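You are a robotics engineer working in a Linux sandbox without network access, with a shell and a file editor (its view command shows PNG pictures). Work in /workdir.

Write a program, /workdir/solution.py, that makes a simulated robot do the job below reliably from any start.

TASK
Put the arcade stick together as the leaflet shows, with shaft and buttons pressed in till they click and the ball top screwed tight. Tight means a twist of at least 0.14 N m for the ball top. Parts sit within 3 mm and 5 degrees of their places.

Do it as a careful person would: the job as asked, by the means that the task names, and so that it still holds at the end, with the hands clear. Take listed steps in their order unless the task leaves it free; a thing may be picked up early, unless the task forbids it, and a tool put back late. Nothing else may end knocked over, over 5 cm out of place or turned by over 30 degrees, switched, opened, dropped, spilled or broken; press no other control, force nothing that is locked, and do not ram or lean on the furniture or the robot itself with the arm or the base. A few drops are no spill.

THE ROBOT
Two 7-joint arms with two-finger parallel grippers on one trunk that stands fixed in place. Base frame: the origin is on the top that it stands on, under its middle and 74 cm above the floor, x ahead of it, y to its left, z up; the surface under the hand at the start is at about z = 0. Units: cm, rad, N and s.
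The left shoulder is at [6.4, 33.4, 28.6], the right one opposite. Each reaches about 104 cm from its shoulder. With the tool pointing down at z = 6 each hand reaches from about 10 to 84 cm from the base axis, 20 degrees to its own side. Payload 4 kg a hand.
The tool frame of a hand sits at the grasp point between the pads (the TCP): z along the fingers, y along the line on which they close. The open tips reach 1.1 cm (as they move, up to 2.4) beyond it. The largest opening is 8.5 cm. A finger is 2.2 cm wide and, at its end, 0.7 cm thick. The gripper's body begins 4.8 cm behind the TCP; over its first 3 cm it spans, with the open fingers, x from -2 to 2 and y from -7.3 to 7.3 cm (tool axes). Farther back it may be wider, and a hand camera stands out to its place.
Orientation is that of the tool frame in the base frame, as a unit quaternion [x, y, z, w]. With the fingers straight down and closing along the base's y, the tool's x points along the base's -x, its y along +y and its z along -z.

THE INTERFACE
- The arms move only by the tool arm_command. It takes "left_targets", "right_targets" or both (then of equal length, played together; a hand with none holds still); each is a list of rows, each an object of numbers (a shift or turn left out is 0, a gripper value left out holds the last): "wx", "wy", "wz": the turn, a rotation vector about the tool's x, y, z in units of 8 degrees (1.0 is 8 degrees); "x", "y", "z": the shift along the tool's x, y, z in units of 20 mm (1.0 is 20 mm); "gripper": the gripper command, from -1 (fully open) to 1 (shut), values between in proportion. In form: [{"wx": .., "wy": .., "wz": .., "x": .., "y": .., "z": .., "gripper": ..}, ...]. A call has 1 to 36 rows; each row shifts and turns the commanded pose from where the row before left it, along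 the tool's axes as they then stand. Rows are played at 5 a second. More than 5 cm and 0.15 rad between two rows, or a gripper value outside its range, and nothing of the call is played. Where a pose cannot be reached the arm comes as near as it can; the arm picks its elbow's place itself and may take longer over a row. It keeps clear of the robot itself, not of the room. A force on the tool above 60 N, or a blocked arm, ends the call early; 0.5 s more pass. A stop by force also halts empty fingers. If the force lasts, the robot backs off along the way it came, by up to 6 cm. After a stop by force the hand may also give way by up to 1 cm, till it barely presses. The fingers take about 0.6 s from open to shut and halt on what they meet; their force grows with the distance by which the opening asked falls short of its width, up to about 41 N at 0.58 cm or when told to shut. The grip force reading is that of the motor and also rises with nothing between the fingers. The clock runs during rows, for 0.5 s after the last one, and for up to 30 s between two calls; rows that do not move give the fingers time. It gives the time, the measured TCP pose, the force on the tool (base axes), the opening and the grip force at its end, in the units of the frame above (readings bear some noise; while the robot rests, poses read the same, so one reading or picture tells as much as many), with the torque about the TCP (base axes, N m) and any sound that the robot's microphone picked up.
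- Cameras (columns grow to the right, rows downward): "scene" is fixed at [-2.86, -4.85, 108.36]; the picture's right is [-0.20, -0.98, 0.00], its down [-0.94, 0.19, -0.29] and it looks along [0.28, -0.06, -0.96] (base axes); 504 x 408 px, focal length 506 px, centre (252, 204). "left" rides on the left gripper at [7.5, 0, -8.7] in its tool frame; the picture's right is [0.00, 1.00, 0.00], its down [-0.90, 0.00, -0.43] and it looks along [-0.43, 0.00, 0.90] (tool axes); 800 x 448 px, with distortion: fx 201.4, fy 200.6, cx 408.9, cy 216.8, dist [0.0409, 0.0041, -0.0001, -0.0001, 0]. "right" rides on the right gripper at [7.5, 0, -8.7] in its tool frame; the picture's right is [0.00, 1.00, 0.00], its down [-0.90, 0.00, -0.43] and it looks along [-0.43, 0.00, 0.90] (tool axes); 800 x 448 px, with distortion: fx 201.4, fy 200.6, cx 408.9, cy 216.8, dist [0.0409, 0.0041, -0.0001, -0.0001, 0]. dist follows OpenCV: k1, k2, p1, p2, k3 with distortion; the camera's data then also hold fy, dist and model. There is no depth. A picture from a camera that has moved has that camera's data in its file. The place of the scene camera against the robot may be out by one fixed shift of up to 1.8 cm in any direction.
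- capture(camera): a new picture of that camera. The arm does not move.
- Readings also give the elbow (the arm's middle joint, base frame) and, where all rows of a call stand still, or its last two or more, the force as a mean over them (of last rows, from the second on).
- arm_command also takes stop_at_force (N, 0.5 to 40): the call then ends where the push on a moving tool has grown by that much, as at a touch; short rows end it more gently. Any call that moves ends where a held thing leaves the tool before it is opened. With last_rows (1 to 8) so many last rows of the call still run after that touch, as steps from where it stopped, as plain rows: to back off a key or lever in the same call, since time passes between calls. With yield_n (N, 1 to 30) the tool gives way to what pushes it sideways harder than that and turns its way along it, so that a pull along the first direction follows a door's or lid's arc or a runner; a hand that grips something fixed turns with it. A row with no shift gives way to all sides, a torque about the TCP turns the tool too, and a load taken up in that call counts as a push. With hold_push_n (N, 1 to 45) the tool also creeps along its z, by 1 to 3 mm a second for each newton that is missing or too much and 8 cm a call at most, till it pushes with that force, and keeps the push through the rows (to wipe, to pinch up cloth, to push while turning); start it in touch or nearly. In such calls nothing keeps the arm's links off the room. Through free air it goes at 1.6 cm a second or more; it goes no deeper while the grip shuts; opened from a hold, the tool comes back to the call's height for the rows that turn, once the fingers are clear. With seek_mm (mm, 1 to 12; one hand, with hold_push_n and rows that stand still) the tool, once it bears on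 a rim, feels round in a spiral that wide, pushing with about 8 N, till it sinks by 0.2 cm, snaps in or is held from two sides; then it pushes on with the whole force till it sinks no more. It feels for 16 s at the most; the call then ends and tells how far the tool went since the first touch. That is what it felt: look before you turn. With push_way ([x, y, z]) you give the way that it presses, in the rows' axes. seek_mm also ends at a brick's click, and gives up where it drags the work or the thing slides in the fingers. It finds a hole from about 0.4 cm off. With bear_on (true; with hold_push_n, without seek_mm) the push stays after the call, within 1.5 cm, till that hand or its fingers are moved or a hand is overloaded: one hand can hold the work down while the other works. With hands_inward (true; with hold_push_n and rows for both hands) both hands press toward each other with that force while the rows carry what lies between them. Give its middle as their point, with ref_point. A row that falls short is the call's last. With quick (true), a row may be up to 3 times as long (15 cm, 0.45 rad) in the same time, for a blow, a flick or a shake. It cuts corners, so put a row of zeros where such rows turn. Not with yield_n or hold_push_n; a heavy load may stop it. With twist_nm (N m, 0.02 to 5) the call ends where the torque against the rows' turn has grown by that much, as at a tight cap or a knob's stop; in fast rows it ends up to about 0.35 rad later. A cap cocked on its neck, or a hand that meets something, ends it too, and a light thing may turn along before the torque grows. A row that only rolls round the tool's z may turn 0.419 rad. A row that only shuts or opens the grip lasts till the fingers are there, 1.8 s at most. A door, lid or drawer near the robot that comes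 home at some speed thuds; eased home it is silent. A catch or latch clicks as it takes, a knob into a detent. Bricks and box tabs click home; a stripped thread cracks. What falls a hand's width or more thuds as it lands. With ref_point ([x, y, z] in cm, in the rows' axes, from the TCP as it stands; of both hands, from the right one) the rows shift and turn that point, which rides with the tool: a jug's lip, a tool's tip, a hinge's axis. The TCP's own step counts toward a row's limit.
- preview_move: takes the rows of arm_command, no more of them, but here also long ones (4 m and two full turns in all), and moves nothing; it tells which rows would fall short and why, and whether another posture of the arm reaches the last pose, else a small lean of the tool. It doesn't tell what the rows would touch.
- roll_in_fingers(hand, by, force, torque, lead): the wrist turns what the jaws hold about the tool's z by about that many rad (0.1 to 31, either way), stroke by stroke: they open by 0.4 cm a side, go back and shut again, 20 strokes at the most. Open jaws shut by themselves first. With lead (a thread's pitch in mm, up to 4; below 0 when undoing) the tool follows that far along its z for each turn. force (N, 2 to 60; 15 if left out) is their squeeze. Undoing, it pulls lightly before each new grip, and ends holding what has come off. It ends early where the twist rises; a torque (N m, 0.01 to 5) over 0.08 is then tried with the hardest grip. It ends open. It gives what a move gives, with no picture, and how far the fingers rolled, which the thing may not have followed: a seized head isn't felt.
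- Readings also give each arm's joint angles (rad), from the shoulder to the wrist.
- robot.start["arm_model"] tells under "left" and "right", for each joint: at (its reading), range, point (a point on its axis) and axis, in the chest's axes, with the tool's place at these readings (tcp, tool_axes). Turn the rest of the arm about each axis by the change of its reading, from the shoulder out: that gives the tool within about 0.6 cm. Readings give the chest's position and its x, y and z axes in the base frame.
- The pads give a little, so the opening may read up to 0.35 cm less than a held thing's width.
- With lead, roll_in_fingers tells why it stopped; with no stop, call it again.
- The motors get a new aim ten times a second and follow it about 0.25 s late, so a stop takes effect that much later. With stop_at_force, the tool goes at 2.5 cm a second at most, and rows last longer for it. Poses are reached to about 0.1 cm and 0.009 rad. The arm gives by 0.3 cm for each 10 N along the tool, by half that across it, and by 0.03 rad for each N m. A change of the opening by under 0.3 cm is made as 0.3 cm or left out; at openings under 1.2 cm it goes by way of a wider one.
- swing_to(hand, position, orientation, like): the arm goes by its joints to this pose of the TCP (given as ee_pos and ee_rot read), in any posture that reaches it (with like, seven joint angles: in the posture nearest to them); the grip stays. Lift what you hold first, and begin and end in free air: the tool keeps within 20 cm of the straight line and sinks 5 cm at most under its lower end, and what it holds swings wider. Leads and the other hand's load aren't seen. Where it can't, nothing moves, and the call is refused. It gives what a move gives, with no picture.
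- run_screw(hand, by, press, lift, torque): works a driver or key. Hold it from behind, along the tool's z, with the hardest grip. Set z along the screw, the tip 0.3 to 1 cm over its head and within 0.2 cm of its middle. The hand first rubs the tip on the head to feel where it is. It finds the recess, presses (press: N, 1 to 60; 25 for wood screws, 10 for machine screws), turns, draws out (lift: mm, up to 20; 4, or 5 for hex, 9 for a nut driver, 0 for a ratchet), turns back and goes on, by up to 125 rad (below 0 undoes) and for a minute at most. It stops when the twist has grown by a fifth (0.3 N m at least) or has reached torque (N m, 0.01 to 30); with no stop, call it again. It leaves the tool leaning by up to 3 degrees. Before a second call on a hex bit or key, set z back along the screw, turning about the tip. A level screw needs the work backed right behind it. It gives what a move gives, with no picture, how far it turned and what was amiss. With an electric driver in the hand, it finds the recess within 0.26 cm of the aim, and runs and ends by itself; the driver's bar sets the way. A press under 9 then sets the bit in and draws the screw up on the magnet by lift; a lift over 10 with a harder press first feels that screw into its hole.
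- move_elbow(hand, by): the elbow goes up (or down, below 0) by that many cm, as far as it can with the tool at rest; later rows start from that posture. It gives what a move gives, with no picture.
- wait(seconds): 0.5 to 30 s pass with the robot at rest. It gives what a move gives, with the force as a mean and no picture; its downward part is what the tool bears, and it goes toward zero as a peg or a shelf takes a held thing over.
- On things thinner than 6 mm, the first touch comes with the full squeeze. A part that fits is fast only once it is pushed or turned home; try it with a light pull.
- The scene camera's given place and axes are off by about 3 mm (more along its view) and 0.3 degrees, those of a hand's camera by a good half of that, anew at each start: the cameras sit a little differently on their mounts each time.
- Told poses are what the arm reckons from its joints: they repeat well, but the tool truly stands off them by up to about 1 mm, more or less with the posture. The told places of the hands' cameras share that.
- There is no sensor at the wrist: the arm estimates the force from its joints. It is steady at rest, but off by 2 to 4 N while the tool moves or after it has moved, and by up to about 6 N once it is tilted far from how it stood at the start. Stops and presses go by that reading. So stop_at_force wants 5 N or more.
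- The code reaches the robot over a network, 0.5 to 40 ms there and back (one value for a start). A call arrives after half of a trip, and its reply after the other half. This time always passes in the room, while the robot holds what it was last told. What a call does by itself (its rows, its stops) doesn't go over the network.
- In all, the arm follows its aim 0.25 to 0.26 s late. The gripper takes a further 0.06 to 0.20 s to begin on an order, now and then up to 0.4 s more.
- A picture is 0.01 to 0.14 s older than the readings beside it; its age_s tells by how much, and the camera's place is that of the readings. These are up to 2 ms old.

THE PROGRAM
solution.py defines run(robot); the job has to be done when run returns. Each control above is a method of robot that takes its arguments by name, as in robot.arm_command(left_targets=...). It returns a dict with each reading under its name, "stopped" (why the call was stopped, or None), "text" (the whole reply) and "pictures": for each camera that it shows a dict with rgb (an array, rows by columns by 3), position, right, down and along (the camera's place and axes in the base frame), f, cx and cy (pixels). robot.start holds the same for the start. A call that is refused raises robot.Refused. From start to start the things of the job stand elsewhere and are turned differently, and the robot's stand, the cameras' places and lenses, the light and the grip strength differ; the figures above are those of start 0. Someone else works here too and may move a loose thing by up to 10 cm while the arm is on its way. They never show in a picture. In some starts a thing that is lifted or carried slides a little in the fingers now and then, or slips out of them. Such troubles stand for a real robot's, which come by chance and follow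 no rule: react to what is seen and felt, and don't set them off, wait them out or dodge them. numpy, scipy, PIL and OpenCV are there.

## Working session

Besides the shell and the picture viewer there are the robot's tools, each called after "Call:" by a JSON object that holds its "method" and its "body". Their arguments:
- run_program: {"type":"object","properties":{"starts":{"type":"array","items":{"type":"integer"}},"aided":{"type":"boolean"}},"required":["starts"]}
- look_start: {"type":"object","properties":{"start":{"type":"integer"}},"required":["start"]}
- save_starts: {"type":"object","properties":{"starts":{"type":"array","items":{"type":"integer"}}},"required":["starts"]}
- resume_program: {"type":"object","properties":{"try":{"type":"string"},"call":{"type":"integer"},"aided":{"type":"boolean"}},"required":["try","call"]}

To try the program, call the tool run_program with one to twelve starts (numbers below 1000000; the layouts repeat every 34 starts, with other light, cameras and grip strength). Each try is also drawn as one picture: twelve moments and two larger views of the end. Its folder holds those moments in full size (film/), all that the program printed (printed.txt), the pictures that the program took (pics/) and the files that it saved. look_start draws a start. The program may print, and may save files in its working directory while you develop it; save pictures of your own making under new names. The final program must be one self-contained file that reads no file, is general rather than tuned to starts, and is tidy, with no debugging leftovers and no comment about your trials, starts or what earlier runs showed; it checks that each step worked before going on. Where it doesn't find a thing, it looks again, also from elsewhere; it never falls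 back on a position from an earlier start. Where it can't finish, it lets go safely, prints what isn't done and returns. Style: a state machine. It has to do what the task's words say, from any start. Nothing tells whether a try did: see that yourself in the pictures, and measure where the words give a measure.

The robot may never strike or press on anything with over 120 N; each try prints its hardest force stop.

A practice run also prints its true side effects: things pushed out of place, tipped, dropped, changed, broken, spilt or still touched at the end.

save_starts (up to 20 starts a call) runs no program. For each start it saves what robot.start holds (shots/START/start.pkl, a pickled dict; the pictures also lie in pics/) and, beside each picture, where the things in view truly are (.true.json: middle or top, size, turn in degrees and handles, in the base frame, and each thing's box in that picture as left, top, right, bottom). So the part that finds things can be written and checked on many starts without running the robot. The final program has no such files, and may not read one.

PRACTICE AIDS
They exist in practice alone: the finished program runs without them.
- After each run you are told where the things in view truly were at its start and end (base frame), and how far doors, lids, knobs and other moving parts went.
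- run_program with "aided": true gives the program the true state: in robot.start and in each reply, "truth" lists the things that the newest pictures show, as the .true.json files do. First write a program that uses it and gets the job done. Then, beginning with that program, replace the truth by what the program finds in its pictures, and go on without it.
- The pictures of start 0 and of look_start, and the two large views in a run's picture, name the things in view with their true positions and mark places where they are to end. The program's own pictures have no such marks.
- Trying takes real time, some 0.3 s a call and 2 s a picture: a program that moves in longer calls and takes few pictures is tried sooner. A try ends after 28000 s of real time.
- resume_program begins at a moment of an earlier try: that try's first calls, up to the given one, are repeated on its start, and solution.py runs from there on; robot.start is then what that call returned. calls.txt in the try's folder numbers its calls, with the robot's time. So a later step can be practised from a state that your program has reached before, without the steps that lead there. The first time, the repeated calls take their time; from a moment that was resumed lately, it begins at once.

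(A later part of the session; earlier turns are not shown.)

```bash
cd /workdir && md5sum solution.py; ls runs/032_start136 runs/032_start136/film; tail -25 runs/032_start136/calls.txt | cut -c1-260; for d in runs/032_start*; do echo "$d waits: $(grep -c ' wait' $d/calls.txt) rolls: $(grep -c roll_in_fingers $d/calls.txt) printed: $(cat $d/printed.txt | tr '\n' '|')"; done
```

```text
4e586e1bc38bfd08728876fdac5ccf01  solution.py
runs/032_start136:
calls.txt
film
film.png
pics
printed.txt
solution.py

runs/032_start136/film:
00_0s.png
01_33s.png
02_57s.png
03_91s.png
04_118s.png
05_152s.png
06_191s.png
07_238s.png
08_295s.png
09_415s.png
10_552s.png
11_696s.png
356 516.7 s roll_in_fingers
357 517.9 s arm_command
358 518.9 s arm_command
359 552.0 s roll_in_fingers
360 553.1 s arm_command
361 554.0 s arm_command
362 587.0 s roll_in_fingers
363 588.2 s arm_command
364 588.9 s arm_command
365 611.8 s roll_in_fingers
366 613.0 s arm_command
367 613.9 s arm_command
368 646.0 s roll_in_fingers
369 647.2 s arm_command
370 648.1 s arm_command
371 674.8 s roll_in_fingers
372 676.0 s arm_command
373 676.7 s arm_command
374 688.8 s roll_in_fingers
375 690.0 s arm_command
376 691.1 s arm_command
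377 692.2 s arm_command
378 692.2 s capture
379 692.3 s preview_move
380 696.0 s arm_command
runs/032_start136 waits: 0 rolls: 8 printed: The arcade stick is put together.|
runs/032_start137 waits: 1 rolls: 8 printed: The arcade stick is put together.|
runs/032_start138 waits: 0 rolls: 8 printed: The arcade stick is put together.|
runs/032_start139 waits: 0 rolls: 8 printed: The arcade stick is put together.|
runs/032_start140 waits: 0 rolls: 8 printed: The arcade stick is put together.|
runs/032_start141 waits: 0 rolls: 8 printed: The arcade stick is put together.|
runs/032_start142 waits: 0 rolls: 8 printed: The arcade stick is put together.|
runs/032_start143 waits: 1 rolls: 8 printed: The arcade stick is put together.|
runs/032_start144 waits: 0 rolls: 8 printed: The arcade stick is put together.|
runs/032_start145 waits: 0 rolls: 8 printed: The arcade stick is put together.|
runs/032_start146 waits: 0 rolls: 8 printed: The arcade stick is put together.|
runs/032_start147 waits: 0 rolls: 8 printed: The arcade stick is put together.|
```

```bash
cd /workdir && cat src/90_machine.py
```

```text
# --------------------------------------------------------- the state machine

# Rounds of poses to look from, as (x, y, yaw in degrees) of the left and of the right hand.
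SURVEYS = (
    (((47, 42, 90), (47, -42, -90)), ((34, 12, 90), (30, -44, -90)),
     ((16, 17, 60), (16, -20, -60)), ((30, 44, 90), (34, -14, -90))),
    (((50, 46, 140), (46, -52, -150)), ((46, 6, 100), (24, -50, -150)),
     ((22, 12, 130), (22, -16, -130)), ((24, 46, 150), (46, -16, -100))))
# Sideways shifts, in the tool frame, for one try after another to put a part in.
NUDGES = np.array([(0, 0, 0), (0, 0, 0), (.12, 0, 0), (-.12, 0, 0),
                   (0, .12, 0), (0, -.12, 0), (.25, 0, 0), (-.25, 0, 0)])
MOST_MISSES = 3     # after more, the part is set down and the panel is looked over


class State(Enum):
    """Each state is carried out by the method of its name, which gives the next one."""
    START = auto()
    SURVEY = auto()
    CHOOSE = auto()
    INSPECT = auto()
    SEEK_HOLE = auto()
    AIM = auto()
    GRASP = auto()
    SET_DOWN = auto()
    CARRY = auto()
    ALIGN = auto()
    INSERT = auto()
    PRESS = auto()
    THREAD = auto()
    SCREW = auto()
    CHECK = auto()
    RECOVER = auto()
    LOST = auto()
    SEEK = auto()
    FINISH = auto()
    GIVE_UP = auto()
    DONE = auto()


class Assembly:
    """Takes the leaflet's steps one by one."""

    def __init__(self, robot):
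        self.link = Link(robot)
        self.arms = {hand: Arm(self.link, hand) for hand in SHOULDERS}
        self.scene = Scene()
        self.arm = self.arms["left"]    # the arm at work; the other one rests
        self.part = None                # the part that is being fetched
        self.views = []                 # pictures of it
        self.grip = None
        self.aim_at = None              # the pose that takes the held part into its place
        self.misses = 0                 # tries in vain to put the held part in
        self.surveys = cycle(SURVEYS)
        self.visits = Counter()         # of each state, within the present step

    def run(self):
        state = State.START
        while state is not State.DONE:
            state = self.enter(state)

    def enter(self, state):
        self.visits[state] += 1
        try:
            if self.visits[state] > (6 if state is State.SURVEY else 24):
                raise Stuck(f"too many tries to {state.name.lower()}")
            return getattr(self, state.name.lower())()
        except Blocked:
            self.arm.shunned.append(self.arm.goal)
            return State.RECOVER
        except Dropped:
            return State.LOST
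        except (Stuck, self.link.robot.Refused) as reason:
            print(f"Stopping: {reason}")
            return State.DONE if state is State.GIVE_UP else State.GIVE_UP

    # ---- planning

    @property
    def step(self):
        return STEPS[len(self.scene.fitted)]

    def heights(self, hand=None, without=()):
        """The obstacles for a hand, with the other one at rest."""
        hand = hand or self.arm.hand
        idle = self.arms["right" if hand == "left" else "left"]
        return Heights(self.scene, idle.home, without, self.arms[hand].shunned)

    def heights_at_entry(self, hand):
        """The obstacles for putting a part in. The lever stands between the fingers, so it is none."""
        return self.heights(hand, [self.part] + [step for step in STEPS if step.place == self.step.place])

    def plan_entry(self, hand, load, heights, now=None):
        """The pose that puts a held part in, or None if it sits too much askew for that."""
        pitch = slant(load.axis)
        most = 60 if load.shape is SHAFT and pitch < 0 else load.shape.slant    # so slanted, the shaft shows well
        if angle_between(load.axis, -UP) > np.radians(most + (0 if now is None else 3)):
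            return None
        most_twist = 1.5 if load.shape is BALL else 2.7     # the wrist needs room to screw the ball on
        found = placing(hand, load, [self.scene.entry(self.step)], pitch, heights, now, most_twist)
        return found if np.isfinite(found.cost) else None

    def plan_grip(self, part, hands):
        return next(filter(None, (self.best_grip(ways, hands) for ways in guises(part))), None)

    def best_grip(self, ways, hands):
        """The best grip from which a part can be put in; failing that, one from which it can be set down anew."""
        best = []
        for hand in hands:
            heights, at_entry = self.heights(hand, [self.part]), self.heights_at_entry(hand)
            now, entries, options = self.arms[hand].pose, {}, []
            for grip in (grip for way in ways for grip in grips(hand, way, heights)):
                load = grip.part.in_tool(grip.pose)
                key = (load.shape, *np.round(np.r_[load.foot, load.axis], 2))
                if key not in entries:
                    entry = self.plan_entry(hand, load, at_entry)
                    left = askew(load.axis)
                    entries[key] = entry.cost if entry else 9 + 2 * abs(slant(load.axis)) + 9 * left + 6 * (left > 0.1)
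                options.append(grip._replace(cost=grip.cost + entries[key] + 0.8 * (hand != self.arm.hand)))
            options = [grip._replace(cost=grip.cost + effort(hand, now, grip.pose))
                       for grip in sorted(options, key=lambda grip: grip.cost)[:150]]
            for grip in sorted(options, key=lambda grip: grip.cost)[:6]:
                if route(hand, now, raised(grip.pose, LOOK_HEIGHT), np.concatenate(hand_points(grip.opening)), heights):
                    best.append(grip)
                    break
        return min(best, key=lambda grip: grip.cost, default=None)

    def plan_set_down(self, heights):
        """A pose that stands the held part on a free place, as upright as can be. A slanted shaft is laid flat."""
        arm, spots, upright = self.arm, self.scene.free_spots(heights), slant(self.arm.load.axis)
        spots = spots[np.abs(np.linalg.norm(spots[:, :2] - SHOULDERS[arm.hand][:2], axis=1) - 38) < 18]
        spots, flat = spots[::len(spots) // 50 + 1], arm.load.shape is SHAFT and abs(upright) > 0.3
        wanted = upright - flat * np.copysign(np.pi / 2, upright)
        pitches = np.r_[PITCHES, np.clip(wanted, PITCHES[0], PITCHES[-1])]
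        for pitch in sorted(pitches, key=lambda pitch: abs(wrap(pitch - wanted))) if len(spots) else ():
            axis = tool_axes(0, pitch) @ arm.load.axis
            again = (np.pi * (upright > 0), 0.55) if flat else (0, 0 if axis[2] > 0.95 else -0.7 * np.sign(pitch))
            feet = spots + sag(arm.load.shape, axis) * UP
            found = placing(arm.hand, arm.load, feet, pitch, heights, arm.pose, again=again)
            if np.isfinite(found.cost):
                return found.pose
        raise Stuck("there is no place to set the part down")

    # ---- looking

    def over_panel(self, twist, z):
        """A pose from which the hand at work sees the panel."""
        middle = self.scene.case.world((3, 0, 0))
        bearing = np.arctan2(*(middle - SHOULDERS[self.arm.hand])[1::-1])
        return Pose(middle + z * UP, tool_axes(bearing + np.pi + twist * self.arm.side))

    def panel_views(self):
        """Pictures of the panel at three turns of the wrist."""
        heights, views = self.heights(), []
        for twist, z in ((-2.0, 21), (-0.9, max(14, heights.loose + 5)), (0.3, 18)):
            with suppress(Blocked):
                self.arm.travel(self.over_panel(twist, z), heights, 8.5)
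            views.append(self.arm.look())
        return views

    def calibrate(self):
        """Learn how the camera sits on the hand."""
        arm, scene, views = self.arm, self.scene, self.panel_views()
        case, _, met = fit_case(views, scene.case, scene.fitted, (10, 6, 3))
        if met < 0.3:
            case = find_case(views, scene.fitted) or case
        case, mount, met = fit_case(views, case, scene.fitted, (4, 2.5, 1.5), arm.mount)
        if met > 0.6:
            scene.case, arm.mount, arm.calibrated = case, mount, True

    def refit_case(self, view, part):
        """Bring the case's place up to date from a picture in which a part may hide some of it."""
        scene = self.scene
        case, _, met = fit_case([view], scene.case, scene.fitted, (5, 3, 2, 1.5), blinds=[np.concatenate(part.rings())])
        found = met > (0.65 if self.visits[State.ALIGN] < 2 else 0.4)
        if found:
            scene.case = case
        return found

    def note_new_parts(self, view):
        """Add the parts that a picture shows where none was known."""
        clear = view.clear & ~view.mask(self.scene.blinds(), 2)
        known = self.scene.parts
        known += [part for part in parts_in_view(view, clear, self.arm.ground, self.scene, known) if part.score > 0.4]

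    def make_out(self, guess, reach):
        """What the latest pictures show where a part is thought to be."""
        if guess.in_holder:
            return find_shaft(self.views, guess.middle, reach)
        if guess.shape is SHAFT:
            return find_fallen_shaft(self.views, self.arm.ground, self.scene, guess)
        near, view, levels = guess.middle, self.views[-1], self.scene.levels(guess.middle)
        shapes = [self.step.shape] if guess.on_panel else self.scene.shapes(guess.colour)
        if len(self.views) > 1 and {LARGE, BALL} == set(shapes) and angle_between(unit(view.eye - near), UP) > STEEP:
            shapes = [identify([view], near, guess.colour, shapes, levels, reach).shape]
        return identify(self.views, near, guess.colour, shapes, levels, reach)

    def look_at_part(self):
        """Take another picture of the part. Tells whether it is still there, and is the one that is wanted."""
        scene, guess, wanted, view = self.scene, self.part, self.step.shape, self.arm.look()
        view.clear &= ~scene.misleading(view, guess)
        self.views = self.views[-1:] + [view]
        first = len(self.views) == 1
        scene.parts.remove(guess)
        part = self.make_out(guess, 1.5 if first else 0.6)
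        if part.score < 0.5 and not first:      # the earlier picture may be wrong, or out of date
            self.views = [view]
            part = best_of([part, self.make_out(guess, 2.0)])
        found = bool(part.score > (0.5 if guess.on_panel else 0.4))
        alike = first and {part.shape, wanted} == {LARGE, BALL}    # as they are from high above
        part = replace(part, shape=wanted, axis=UP) if alike else replace(part, sure=found)
        if found and part.shape is wanted is BALL:
            part = part.turned_to(self.ball_axis(part))
        self.part = part
        scene.parts += [part] * found
        if first or not found:
            self.note_new_parts(view)
        if found and part.shape is wanted:
            return True
        self.arm.shunned.append(self.grip.pose)     # the next look at this place is to be from elsewhere
        return False

    def note_hole(self, views, ball):
        hole = find_hole(views, ball)
        if hole is not None:
            self.scene.ball_axis = -hole

    def ball_axis(self, ball):
        """How the ball is turned. If that isn't known, it is taken to lie on its side, and so gets turned over."""
        self.note_hole(self.views, ball)
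        if self.scene.ball_axis is not None:
            return self.scene.ball_axis
        return turn(0.8 * self.visits[State.SET_DOWN] * UP) @ unit((ball.foot - SHOULDERS[self.arm.hand]) * (1, 1, 0))

    # ---- moving

    def go_home(self, arm):
        if np.linalg.norm(arm.pose.p - arm.home.p) > 1:
            try:
                arm.travel(arm.home, self.heights(arm.hand))
            except Blocked:
                arm.swing_home()

    def work_with(self, hand):
        """Rest the other arm, and see to it that this one's camera is calibrated."""
        self.arm = self.arms[hand]
        for arm in self.arms.values():
            if arm is not self.arm:
                self.go_home(arm)
        if not self.arm.calibrated:
            self.calibrate()

    def let_go(self):
        """Open, and go straight up till the tips are over the part."""
        part, self.arm.load = self.arm.load.in_base(self.arm.pose), None
        self.arm.set_gap(release_gap(part.shape))
        rise = self.arm.pose.p[2] - self.arm.aim.p[2] + part.shape.height - part.shape.grip + part.shape.bite + 0.8
        self.arm.move(raised(self.arm.aim, rise))
        return part

    def try_again(self):
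        """Lift a part that hasn't gone in. If it touched early, it hangs that much lower or something is in the way."""
        arm, step = self.arm, self.step
        early = arm.load.in_base(arm.pose).foot[2] - step.mouth
        self.misses += 1
        if step in HOLES and early > (arm.load.pivot - tip_reach(arm.gap) * UP) @ arm.load.axis + 0.5:
            self.misses += MOST_MISSES
        elif step.mouth == PANEL and early > 0.1:
            arm.load = arm.load.lowered(early)
        arm.move(raised(arm.aim, 1.6 + max(-early, 0)))
        return State.SET_DOWN if self.misses > MOST_MISSES and step.shape is not SHAFT else State.ALIGN

    def step_done(self):
        self.scene.fitted.append(self.step)
        self.visits.clear()
        self.link.clicks = 0
        for arm in self.arms.values():
            arm.shunned = []
        return State.CHOOSE if len(self.scene.fitted) < len(STEPS) else State.FINISH

    # ---- states

    def start(self):
        for arm in self.arms.values():
            arm.swing_home()
        return State.SURVEY

    def survey(self):
        """Look over the whole table with both hands."""
        arms, views = list(self.arms.values()), ([], [])
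        for arm in arms:
            self.go_home(arm)
        for places in next(self.surveys):
            rows = {}
            for arm, (x, y, yaw) in zip(arms, places):
                goal = Pose(np.array([x, y, HOME_HEIGHT]), tool_axes(np.radians(yaw)))
                rows[arm.hand] = arm.rows([sweep(arm.hand, arm.aim, goal)], 4.5)
                rows[arm.hand][0]["gripper"] = -1.0
            self.link.play(rows)
            for arm, some in zip(arms, views):
                arm.reckon()
                some.append(arm.look())
        self.link.play({arm.hand: arm.rows([sweep(arm.hand, arm.aim, arm.home)], 4.5) for arm in arms})
        for arm in arms:
            arm.reckon()
            if arm.swivelled(0.5):
                arm.swing_home()
        grounds = self.scene.survey(views)
        if grounds is None:
            return State.SURVEY
        for arm, ground in zip(arms, grounds):
            arm.ground = ground
        return State.CHOOSE

    def choose(self):
        """Pick out a part that may be the one for this step, and a hand that can take it."""
        step = self.step
        parts = [part for part in self.scene.parts
                 if part.colour == step.colour and (part.shape is step.shape or not part.sure)]
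        for part in sorted(parts, key=lambda part: (not part.on_panel, part.shape is not step.shape, part.score < 0.5)):
            part.shape, self.part, self.views = step.shape, part, []
            self.grip = self.plan_grip(part, SHOULDERS)
            if self.grip is None and not part.sure:
                self.grip = self.plan_grip(replace(part, foot=part.foot + 3 * UP), SHOULDERS)
            if self.grip is not None:
                self.work_with(self.grip.hand)
                return State.INSPECT
        return State.SEEK if self.visits[State.SURVEY] > 2 * self.visits[State.SEEK] + 1 else State.SURVEY

    def inspect(self):
        """Look at the part from above."""
        self.arm.travel(raised(self.grip.pose, LOOK_HEIGHT), self.heights(), self.grip.opening, self.grip.pose)
        if not self.look_at_part():
            return State.CHOOSE
        self.grip = self.plan_grip(self.part, [self.arm.hand])
        if self.grip is None:
            return State.CHOOSE
        return State.SEEK_HOLE if self.step.shape is BALL and self.scene.ball_axis is None else State.AIM

    def seek_hole(self):
        """Look at the ball from low down on all sides, till its hole shows."""
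        arm, heights = self.arm, self.heights()
        R = tool_axes(np.arctan2(*(self.part.foot - SHOULDERS[arm.hand])[1::-1]) + span(0.55, 5.75, 1.04), -0.35)
        poses = Pose(self.part.pivot + 5.7 * UP + 3 * R[..., 0], R)
        for k in np.flatnonzero(np.isfinite(pose_costs(arm.hand, poses, (8.5,), heights))):
            with suppress(Blocked):
                arm.travel(Pose(poses.p[k], R[k]), heights, 8.5)
                view = arm.look()
                self.note_hole([view], refine([view], self.part, np.eye(3), STANDING, (4, 2.5, 1.5)))
            if self.scene.ball_axis is not None:
                return State.AIM
        if self.visits[State.SEEK_HOLE] % 2:    # it may stand on its hole: try that, and turning it over, by turns
            self.scene.ball_axis = UP
        return State.AIM

    def aim(self):
        """Come down till the tips are just over the part, and look again."""
        over = max(ring[:, 2].max() for ring in self.part.rings()) + 1.5
        lowest = carried(hand_points(self.grip.opening)[0], self.grip.pose)[:, 2].min()
        last = self.grip
        self.arm.travel(raised(last.pose, max(over, 4.5) - lowest), self.heights(), last.opening, last.pose)
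        if not self.look_at_part():
            return State.CHOOSE
        self.grip = self.plan_grip(self.part, [self.arm.hand])
        if self.grip is None:
            return State.CHOOSE
        turned = turn_between(last.pose, self.grip.pose)
        return State.GRASP if turned < 0.2 and np.linalg.norm(last.pose.p - self.grip.pose.p) < 1.5 else State.AIM

    def grasp(self):
        """Go down round the part, shut, and check the width of what the fingers hold."""
        arm, goal, shape = self.arm, self.grip.pose, self.grip.part.shape
        arm.move(raised(goal, arm.aim.p[2] - goal.p[2]), gap=self.grip.opening)
        if not arm.feel_to(goal.p[2], 8):
            raise Blocked
        arm.set_gap(0)
        if abs(arm.gap - shape.width) > shape.play:
            arm.set_gap(self.grip.opening)
            raise Blocked
        load = self.grip.part.in_tool(arm.pose)
        if shape is not BALL:
            load = load.turned_to(unit(load.axis * (1, 0, 1)))
        arm.load, self.misses = replace(load, foot=load.foot - load.pivot * (0, 1, 0)), 0
        self.scene.parts.remove(self.part)
        self.visits[State.SURVEY] = self.visits[State.SEEK] = 0
        if self.part.in_holder:
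            arm.feel_to(goal.p[2] + 2.2, 15)
            if arm.gap < shape.width - 0.2:
                self.let_go()
                self.scene.parts.append(self.part)
                return State.CHOOSE
            self.scene.shaft_taken = True
        return State.CARRY

    def set_down(self):
        """Stand the part on the table, to take it anew."""
        arm, heights = self.arm, self.heights()
        goal = self.plan_set_down(heights)
        arm.travel(raised(goal, 1.5), heights, then=goal)
        arm.feel_to(goal.p[2] - 0.05, 6, 0.3)
        part = replace(self.let_go(), sure=False, score=1.0)
        if part.shape is BALL and self.scene.ball_axis is not None:
            self.scene.ball_axis = UP if part.axis[2] > 0.94 else part.axis    # it rolls onto its flat
        self.scene.parts.insert(0, part)
        return State.SEEK if self.misses > MOST_MISSES else State.CHOOSE

    def carry(self):
        """Bring the part to just over its place."""
        arm, step, heights = self.arm, self.step, self.heights()
        arm.load = hanging(arm.load, arm.gap)
        found = self.plan_entry(arm.hand, arm.load, self.heights_at_entry(arm.hand), arm.pose)
        if found is None or step.shape is BALL and self.scene.ball_axis is not UP:
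            return State.SET_DOWN
        self.aim_at = found.pose
        arm.travel(raised(found.pose, max(step.mouth, heights.loose) + 1.6 - step.entry), heights, then=found.pose)
        return State.ALIGN

    def align(self):
        """See how the part sits in the fingers and where the case is, and line the two up."""
        arm, scene = self.arm, self.scene
        if self.step.shape is SHAFT:    # its tip shows better against the plain panel than against the socket
            aside = arm.aim.R[:, 1] * np.copysign(2, arm.aim.R[:, 1] @ (scene.case.world((0, 0, 0)) - arm.aim.p))
            arm.move(Pose(arm.aim.p + aside, arm.aim.R))
        view = arm.look()
        felt = self.misses and self.step.mouth == PANEL
        arm.load = find_load(view, hanging(arm.load, arm.gap), [0] if felt else span(0, 1.4, 0.1), self.misses > 0)
        if not self.refit_case(view, arm.load.in_base(view.tool)):
            arm.move(raised(arm.aim, max(24 - arm.aim.p[2], 0)))
            scene.case = find_case([arm.look()], scene.fitted) or scene.case
            return State.CARRY
        upright = angle_between(view.tool.R @ arm.load.axis, UP) < 0.03
        R = view.tool.R if upright else tool_axes(yaw_pitch(self.aim_at.R)[0], slant(arm.load.axis))
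        nudge = NUDGES[self.misses % len(NUDGES)]
        last, self.aim_at = self.aim_at, Pose(scene.entry(self.step) - R @ (arm.load.foot + nudge), R)
        if np.linalg.norm((self.aim_at.p - last.p)[:2]) > 1.2 or angle_between(R[:, 2], last.R[:, 2]) > 0.06:
            return State.CARRY
        return State.INSERT

    def insert(self):
        """Lead the part in, gently at first, and feel whether it has gone far enough."""
        arm, step = self.arm, self.step
        depth = self.aim_at.p[2]
        R = arm.aim.R if turn_between(arm.aim, self.aim_at) < 0.012 else self.aim_at.R
        above = Pose(self.aim_at.p + (step.mouth + 0.4 - step.entry) * UP, R)

        def caught():
            return arm.pose.p[2] - depth < step.caught - step.entry

        arm.move(Pose(above.p + max(arm.aim.p[2] - above.p[2], 0.3) * UP, R), 0.8)
        if arm.feel_to(above.p[2], 7):
            arm.settle(above, 0.12 if step in HOLES else 0.07)
            arm.feel_to(depth, 7, 0.25)
        if step.shape is not BALL and arm.pose.p[2] < above.p[2] - 0.15:
            if step.place == LEVER and not caught():
                arm.push(10, seek_mm=4)
            if not caught():
                arm.feel_to(depth, 14, 0.25)
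        if not caught():
            return self.try_again()
        if step.shape is BALL:
            return State.THREAD
        if step.shape is SHAFT:
            arm.push(25)
        self.let_go()
        return State.CHECK if step.shape in (SLEEVE, COLLAR) else State.PRESS

    def press(self):
        """Push the part with the shut fingertips till it clicks, provided that it stands as high as it should."""
        arm, step, R = self.arm, self.step, self.arm.aim.R
        if self.link.clicks:
            return self.step_done()
        top = self.scene.seated(step).foot + step.shape.height * UP
        edge = np.array([-1.1 * np.clip(R[2, 0] * 20, -1, 1), 0, tip_reach(0)])
        touch = Pose(top - R @ edge, R)
        arm.move(raised(touch, 2.2), gap=0)
        arm.feel_to(touch.p[2] + 0.2, 8)
        for force in (25, 35, 45):
            if not self.link.clicks and abs(arm.pose.p[2] - touch.p[2]) < 0.9:
                arm.push(force)
        proud = arm.pose.p[2] - touch.p[2]
        arm.move(raised(touch, 1.5 + max(proud, 0)))
        if self.link.clicks:
            return self.step_done()
        return State.CHECK if abs(proud) < 0.5 else State.SEEK

    def thread(self):
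        """Start the ball top on its thread, and try it with a light pull before the fingers ever open."""
        arm = self.arm
        arm.push(6, roll=1.2)
        resting = arm.pose
        arm.move(Pose(resting.p, arm.aim.R), 0.3)
        fast = not arm.feel_to(resting.p[2] + 1.0, 6, 0.15)
        if fast:
            arm.move(Pose(resting.p, arm.aim.R), 0.3)
            return State.SCREW
        self.misses += 1
        if self.misses % 3 == 0:
            self.scene.ball_axis = None
        return State.CARRY

    def screw(self):
        """Turn the ball top on till it stays tight under a second try."""
        arm, tight = self.arm, 0
        arm.load = None
        centred = self.scene.seated(self.step).pivot + (tip_reach(BALL.width) - BALL.bite) * UP
        for _ in range(18):
            reply = self.link.call("roll_in_fingers", hand=arm.hand, by=6.2, force=20, torque=0.35, lead=1.0)
            tight = tight + 1 if "torque" in str(reply["stopped"]) else 0
            arm.reckon()
            arm.set_gap(5.3)
            if tight == 2:
                break
            arm.move(Pose(centred, tool_axes(yaw_pitch(arm.aim.R)[0])), 0.5)    # the hand creeps with each stroke
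        arm.move(raised(arm.aim, 4))
        if tight < 2 and self.is_seated():
            raise Stuck("the ball top does not get tight")
        return State.CHECK

    def is_seated(self, proud=0.3):
        """Whether a picture from where the hand is shows this step's part in its place, or at most so much higher."""
        view = self.arm.look()
        self.refit_case(view, self.scene.seated(self.step))
        seated, slack = self.scene.seated(self.step), 0.3 * (self.step.mouth == STUD)
        seen = refine([view], seated, np.eye(3), SEATED, (4, 2.5, 1.5))
        return seen.score > 0.47 and -0.3 - slack < seen.foot[2] - seated.foot[2] < proud + slack

    def check(self):
        """See that the part sits in its place, if need be from several sides."""
        arm = self.arm
        top = max(self.heights().loose, self.step.foot + self.step.shape.height)
        arm.move(raised(arm.aim, top + 3.5 - arm.aim.p[2]), gap=7)
        if self.is_seated():
            return self.step_done()
        for twist in (-1.5, -0.3, 0.9):
            pose = self.over_panel(twist, top + 5)
            with suppress(Blocked):
                arm.travel(Pose(self.scene.case.world((*self.step.place, top + 5)), pose.R), self.heights())
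            if self.is_seated():
                return self.step_done()
        return State.SEEK

    def recover(self):
        """After a move that didn't get there, go straight up, untangle the arm if it recurs, and plan anew."""
        arm = self.arm
        arm.feel_to(max(arm.aim.p[2] + 1, 16), 30)
        if self.visits[State.RECOVER] % 3 == 0:
            arm.swing_home()
        return State.CHOOSE if arm.load is None else State.CARRY

    def lost(self):
        """The part has left the fingers: let it come to rest. From right over its place, it may have fallen in."""
        arm, step = self.arm, self.step
        off_place = np.linalg.norm((arm.load.in_base(arm.pose).foot - self.scene.entry(step))[:2])
        arm.load = None
        self.link.call("wait", seconds=1.5)
        if off_place < 1 and step.shape is not BALL:
            arm.move(raised(arm.aim, 2), gap=7)
            if self.is_seated(0.8):
                return State.CHECK if step.shape in (SLEEVE, COLLAR) else State.PRESS
        return State.SEEK

    def seek(self):
        """Look whether this step's part lies astray on the panel; if not, look over the table."""
        arm, scene, step = self.arm, self.scene, self.step
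        if step.shape is BALL:
            scene.ball_axis = None
        arm.feel_to(max(arm.aim.p[2] + 1, 16), 30)
        views = self.panel_views()
        scene.case = find_case(views, scene.fitted) or scene.case
        spots = [spot for view in views if step.shape is not SHAFT for spot in strays_in_view(view, scene, step)]
        sightings = [Part(step.shape, step.colour, spot.middle - step.shape.height / 2 * UP, UP, spot.weight)
                     for spot in spots]
        strays = [part for part in merge_parts(sightings) if part.score > 0.6]
        scene.parts = strays + [part for part in scene.parts if not part.on_panel]
        return State.CHOOSE if strays else State.SURVEY

    def finish(self):
        for arm in self.arms.values():
            self.go_home(arm)
        print("The arcade stick is put together.")
        return State.DONE

    def give_up(self):
        """Say what is left to do, set down what is held, and take the hands away."""
        print("Not done:", ", ".join(f"{step.colour} {step.shape.name}" for step in STEPS[len(self.scene.fitted):]))
        with suppress(Dropped, Blocked, Stuck):
            if self.arm.load is not None:
                self.set_down()
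        for arm in self.arms.values():
            with suppress(Dropped):
                self.go_home(arm)
        return State.DONE


def run(robot):
    Assembly(robot).run()
```

View /workdir/runs/032_start138/film.png

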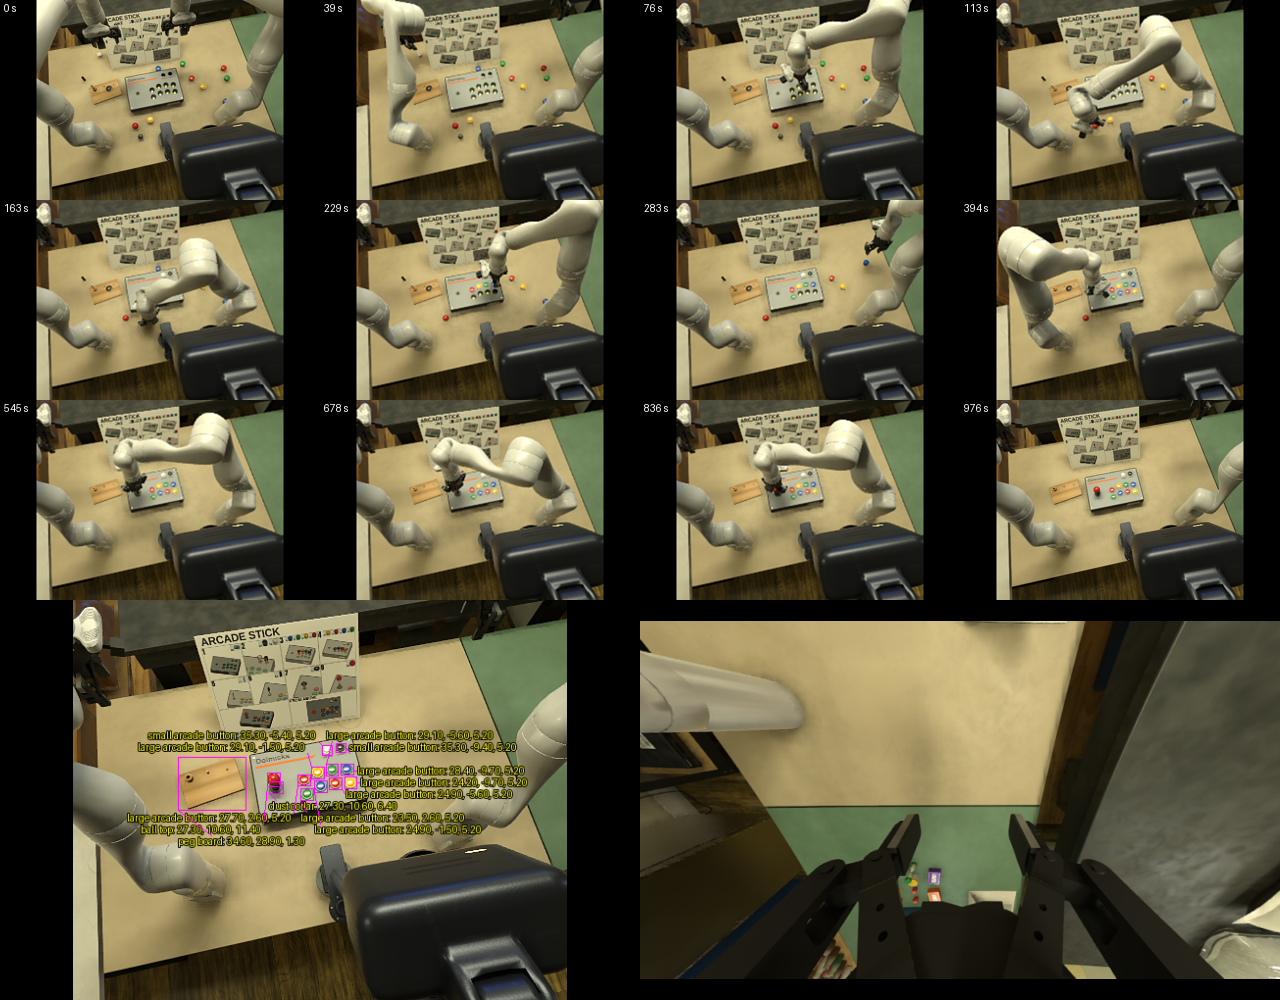

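```bash
cd /workdir && python - <<'E'
import glob, cv2, numpy as np
tiles=[]
for d in sorted(glob.glob('runs/032_start*')):
    f=sorted(glob.glob(d+'/film/*.png'))[-1]
    im=cv2.imread(f)
    print(d,f,im.shape)
    t=cv2.resize(im[60:290,120:400],None,fx=1.6,fy=1.6,interpolation=cv2.INTER_CUBIC)
    cv2.putText(t,d[-3:],(5,22),0,0.8,(255,255,255),2)
    tiles.append(t)
cv2.imwrite('m.png',np.vstack([np.hstack(tiles[i:i+4]) for i in (0,4,8)]))
E
for s in 137 143; do echo == $s; grep -n -B8 -A14 ' wait' runs/032_start$s/calls.txt | cut -d- -f2- | tr '\n' ';'; echo; ls runs/032_start$s/pics | wc -l; done; ls runs/032_start137/pics | head -8
```

```text
runs/032_start136 runs/032_start136/film/11_696s.png (400, 640, 3)
runs/032_start137 runs/032_start137/film/11_793s.png (400, 640, 3)
runs/032_start138 runs/032_start138/film/11_976s.png (400, 640, 3)
runs/032_start139 runs/032_start139/film/11_721s.png (400, 640, 3)
runs/032_start140 runs/032_start140/film/11_773s.png (400, 640, 3)
runs/032_start141 runs/032_start141/film/11_746s.png (400, 640, 3)
runs/032_start142 runs/032_start142/film/11_700s.png (400, 640, 3)
runs/032_start143 runs/032_start143/film/11_865s.png (400, 640, 3)
runs/032_start144 runs/032_start144/film/11_794s.png (400, 640, 3)
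runs/032_start145 runs/032_start145/film/11_719s.png (400, 640, 3)
runs/032_start146 runs/032_start146/film/11_727s.png (400, 640, 3)
runs/032_start147 runs/032_start147/film/11_730s.png (400, 640, 3)
== 137
342 449.8 s preview_move;343 451.7 s arm_command;344 451.7 s capture;345 452.8 s arm_command;346 455.1 s arm_command;347 456.3 s arm_command;348 456.4 s preview_move;349 459.0 s arm_command;350:350 461.0 s wait;351 462.3 s arm_command;352 462.4 s preview_move;353 465.3 s arm_command;354 465.4 s capture;355 465.4 s preview_move;356 468.1 s arm_command;357 468.2 s capture;358 468.2 s preview_move;359 471.2 s arm_command;360 471.2 s capture;361 472.1 s preview_move;362 476.4 s arm_command;363 478.9 s arm_command;364 479.0 s capture;
166
== 143
261 337.0 s preview_move;262 338.5 s arm_command;263 338.5 s capture;264 340.0 s arm_command;265 341.9 s arm_command;266 343.5 s arm_command;267 343.6 s preview_move;268 346.3 s arm_command;269:269 348.4 s wait;270 350.7 s arm_command;271 350.7 s preview_move;272 356.0 s arm_command;273 356.1 s capture;274 356.1 s preview_move;275 358.8 s arm_command;276 358.8 s capture;277 358.9 s preview_move;278 362.0 s arm_command;279 362.0 s capture;280 362.6 s preview_move;281 365.6 s arm_command;282 368.1 s arm_command;283 368.1 s capture;
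178
000_left.json
000_left.png
000_right.json
000_right.png
000_scene.json
000_scene.png
007_left.json
007_left.png
```

View /workdir/m.png

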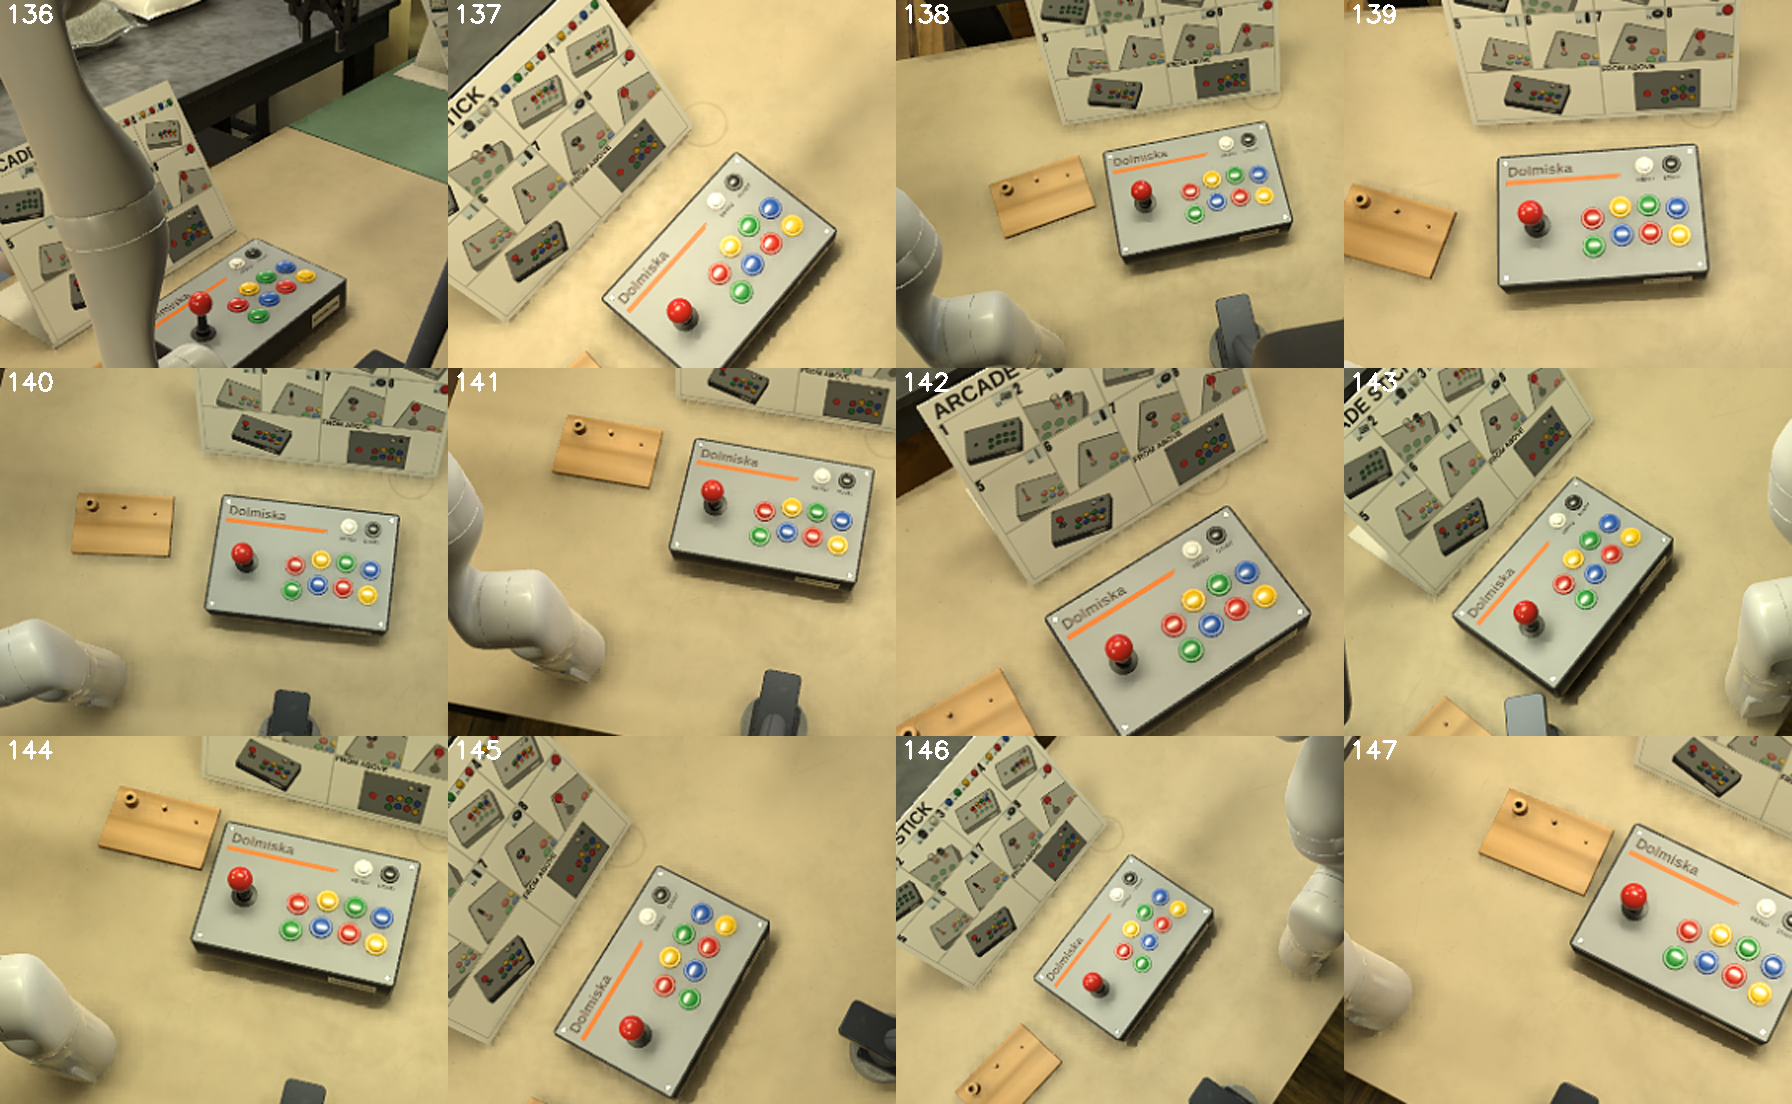

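```bash
cd /workdir && python - <<'E'
import glob, cv2, numpy as np, os
rows=[]
for s,calls in ((137,(344,350)),(143,(263,269))):
    fs=sorted(glob.glob(f'runs/032_start{s}/pics/*.png'))
    print(s,[os.path.basename(f) for f in fs][-50:])
E
grep -c capture runs/032_start137/calls.txt; head -20 runs/032_start137/calls.txt
```

```text
137 ['177_right.png', '180_right.png', '187_right.png', '201_right.png', '205_right.png', '211_right.png', '224_right.png', '228_right.png', '240_right.png', '243_right.png', '249_right.png', '263_right.png', '266_right.png', '273_right.png', '286_right.png', '289_right.png', '292_right.png', '295_right.png', '302_right.png', '316_right.png', '319_right.png', '325_right.png', '340_left.png', '343_left.png', '352_left.png', '361_left.png', '365_left.png', '371_left.png', '378_left.png', '381_left.png', '385_left.png', '395_left.png', '398_left.png', '401_left.png', '406_left.png', '407_right.png', '409_left.png', '410_right.png', '412_left.png', '413_right.png', '415_left.png', '416_right.png', '423_left.png', '426_left.png', '432_left.png', '439_left.png', '442_left.png', '446_left.png', '452_left.png', '491_left.png']
143 ['217_right.png', '220_right.png', '226_right.png', '240_right.png', '244_right.png', '250_right.png', '264_right.png', '267_right.png', '274_right.png', '288_right.png', '291_right.png', '294_right.png', '297_right.png', '308_right.png', '312_right.png', '315_right.png', '319_left.png', '320_right.png', '322_left.png', '323_right.png', '325_left.png', '326_right.png', '328_left.png', '329_right.png', '336_right.png', '340_right.png', '343_right.png', '346_right.png', '359_right.png', '362_right.png', '368_right.png', '381_right.png', '384_right.png', '390_right.png', '407_left.png', '411_left.png', '419_left.png', '431_right.png',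 '434_right.png', '437_right.png', '443_right.png', '451_right.png', '455_right.png', '458_right.png', '464_right.png', '473_right.png', '476_right.png', '479_right.png', '485_right.png', '523_right.png']
80
1 1.1 s arm_command
2 4.0 s swing_to
3 4.9 s arm_command
4 18.0 s swing_to
5 18.7 s arm_command
6 18.8 s capture
7 18.8 s capture
8 21.4 s arm_command
9 21.4 s capture
10 21.5 s capture
11 23.8 s arm_command
12 23.8 s capture
13 23.9 s capture
14 26.3 s arm_command
15 26.4 s capture
16 26.4 s capture
17 28.9 s arm_command
18 31.1 s swing_to
19 36.3 s preview_move
20 40.3 s arm_command
```

```bash
cd /workdir && python - <<'E'
import glob, cv2, numpy as np, os
rows=[]
for s in (137,143):
    d=f'runs/032_start{s}'
    fs=[f for f in sorted(glob.glob(d+'/pics/*.png')) if not os.path.basename(f).startswith('000')]
    L=[l.split() for l in open(d+'/calls.txt')]
    w=[i for i,l in enumerate(L) if l[-1]=='wait'][0]
    n=sum(l[-1]=='capture' for l in L[:w])
    print(s,len(fs),sum(l[-1]=='capture' for l in L),n,fs[n-1],fs[n:])
    pick=[n-1,n+1]+([n+11,n+12] if s==137 else [n+11,n+13])
    row=[]
    for k in pick:
        im=cv2.resize(cv2.imread(fs[k]),None,fx=0.6,fy=0.6,interpolation=cv2.INTER_AREA)
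        cv2.putText(im,f'{s} {os.path.basename(fs[k])}',(5,20),0,0.6,(255,255,255),2)
        row.append(im)
    rows.append(np.hstack(row))
cv2.imwrite('m.png',np.vstack(rows))
E
```

```text
137 80 80 61 runs/032_start137/pics/385_left.png ['runs/032_start137/pics/395_left.png', 'runs/032_start137/pics/398_left.png', 'runs/032_start137/pics/401_left.png', 'runs/032_start137/pics/406_left.png', 'runs/032_start137/pics/407_right.png', 'runs/032_start137/pics/409_left.png', 'runs/032_start137/pics/410_right.png', 'runs/032_start137/pics/412_left.png', 'runs/032_start137/pics/413_right.png', 'runs/032_start137/pics/415_left.png', 'runs/032_start137/pics/416_right.png', 'runs/032_start137/pics/423_left.png', 'runs/032_start137/pics/426_left.png', 'runs/032_start137/pics/432_left.png', 'runs/032_start137/pics/439_left.png', 'runs/032_start137/pics/442_left.png', 'runs/032_start137/pics/446_left.png', 'runs/032_start137/pics/452_left.png', 'runs/032_start137/pics/491_left.png']
143 86 86 49 runs/032_start143/pics/297_right.png ['runs/032_start143/pics/308_right.png', 'runs/032_start143/pics/312_right.png', 'runs/032_start143/pics/315_right.png', 'runs/032_start143/pics/319_left.png', 'runs/032_start143/pics/320_right.png', 'runs/032_start143/pics/322_left.png', 'runs/032_start143/pics/323_right.png', 'runs/032_start143/pics/325_left.png', 'runs/032_start143/pics/326_right.png', 'runs/032_start143/pics/328_left.png', 'runs/032_start143/pics/329_right.png', 'runs/032_start143/pics/336_right.png', 'runs/032_start143/pics/340_right.png', 'runs/032_start143/pics/343_right.png', 'runs/032_start143/pics/346_right.png', 'runs/032_start143/pics/359_right.png', 'runs/032_start143/pics/362_right.png', 'runs/032_start143/pics/368_right.png', 'runs/032_start143/pics/381_right.png', 'runs/032_start143/pics/384_right.png',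 'runs/032_start143/pics/390_right.png', 'runs/032_start143/pics/407_left.png', 'runs/032_start143/pics/411_left.png', 'runs/032_start143/pics/419_left.png', 'runs/032_start143/pics/431_right.png', 'runs/032_start143/pics/434_right.png', 'runs/032_start143/pics/437_right.png', 'runs/032_start143/pics/443_right.png', 'runs/032_start143/pics/451_right.png', 'runs/032_start143/pics/455_right.png', 'runs/032_start143/pics/458_right.png', 'runs/032_start143/pics/464_right.png', 'runs/032_start143/pics/473_right.png', 'runs/032_start143/pics/476_right.png', 'runs/032_start143/pics/479_right.png', 'runs/032_start143/pics/485_right.png', 'runs/032_start143/pics/523_right.png']
```

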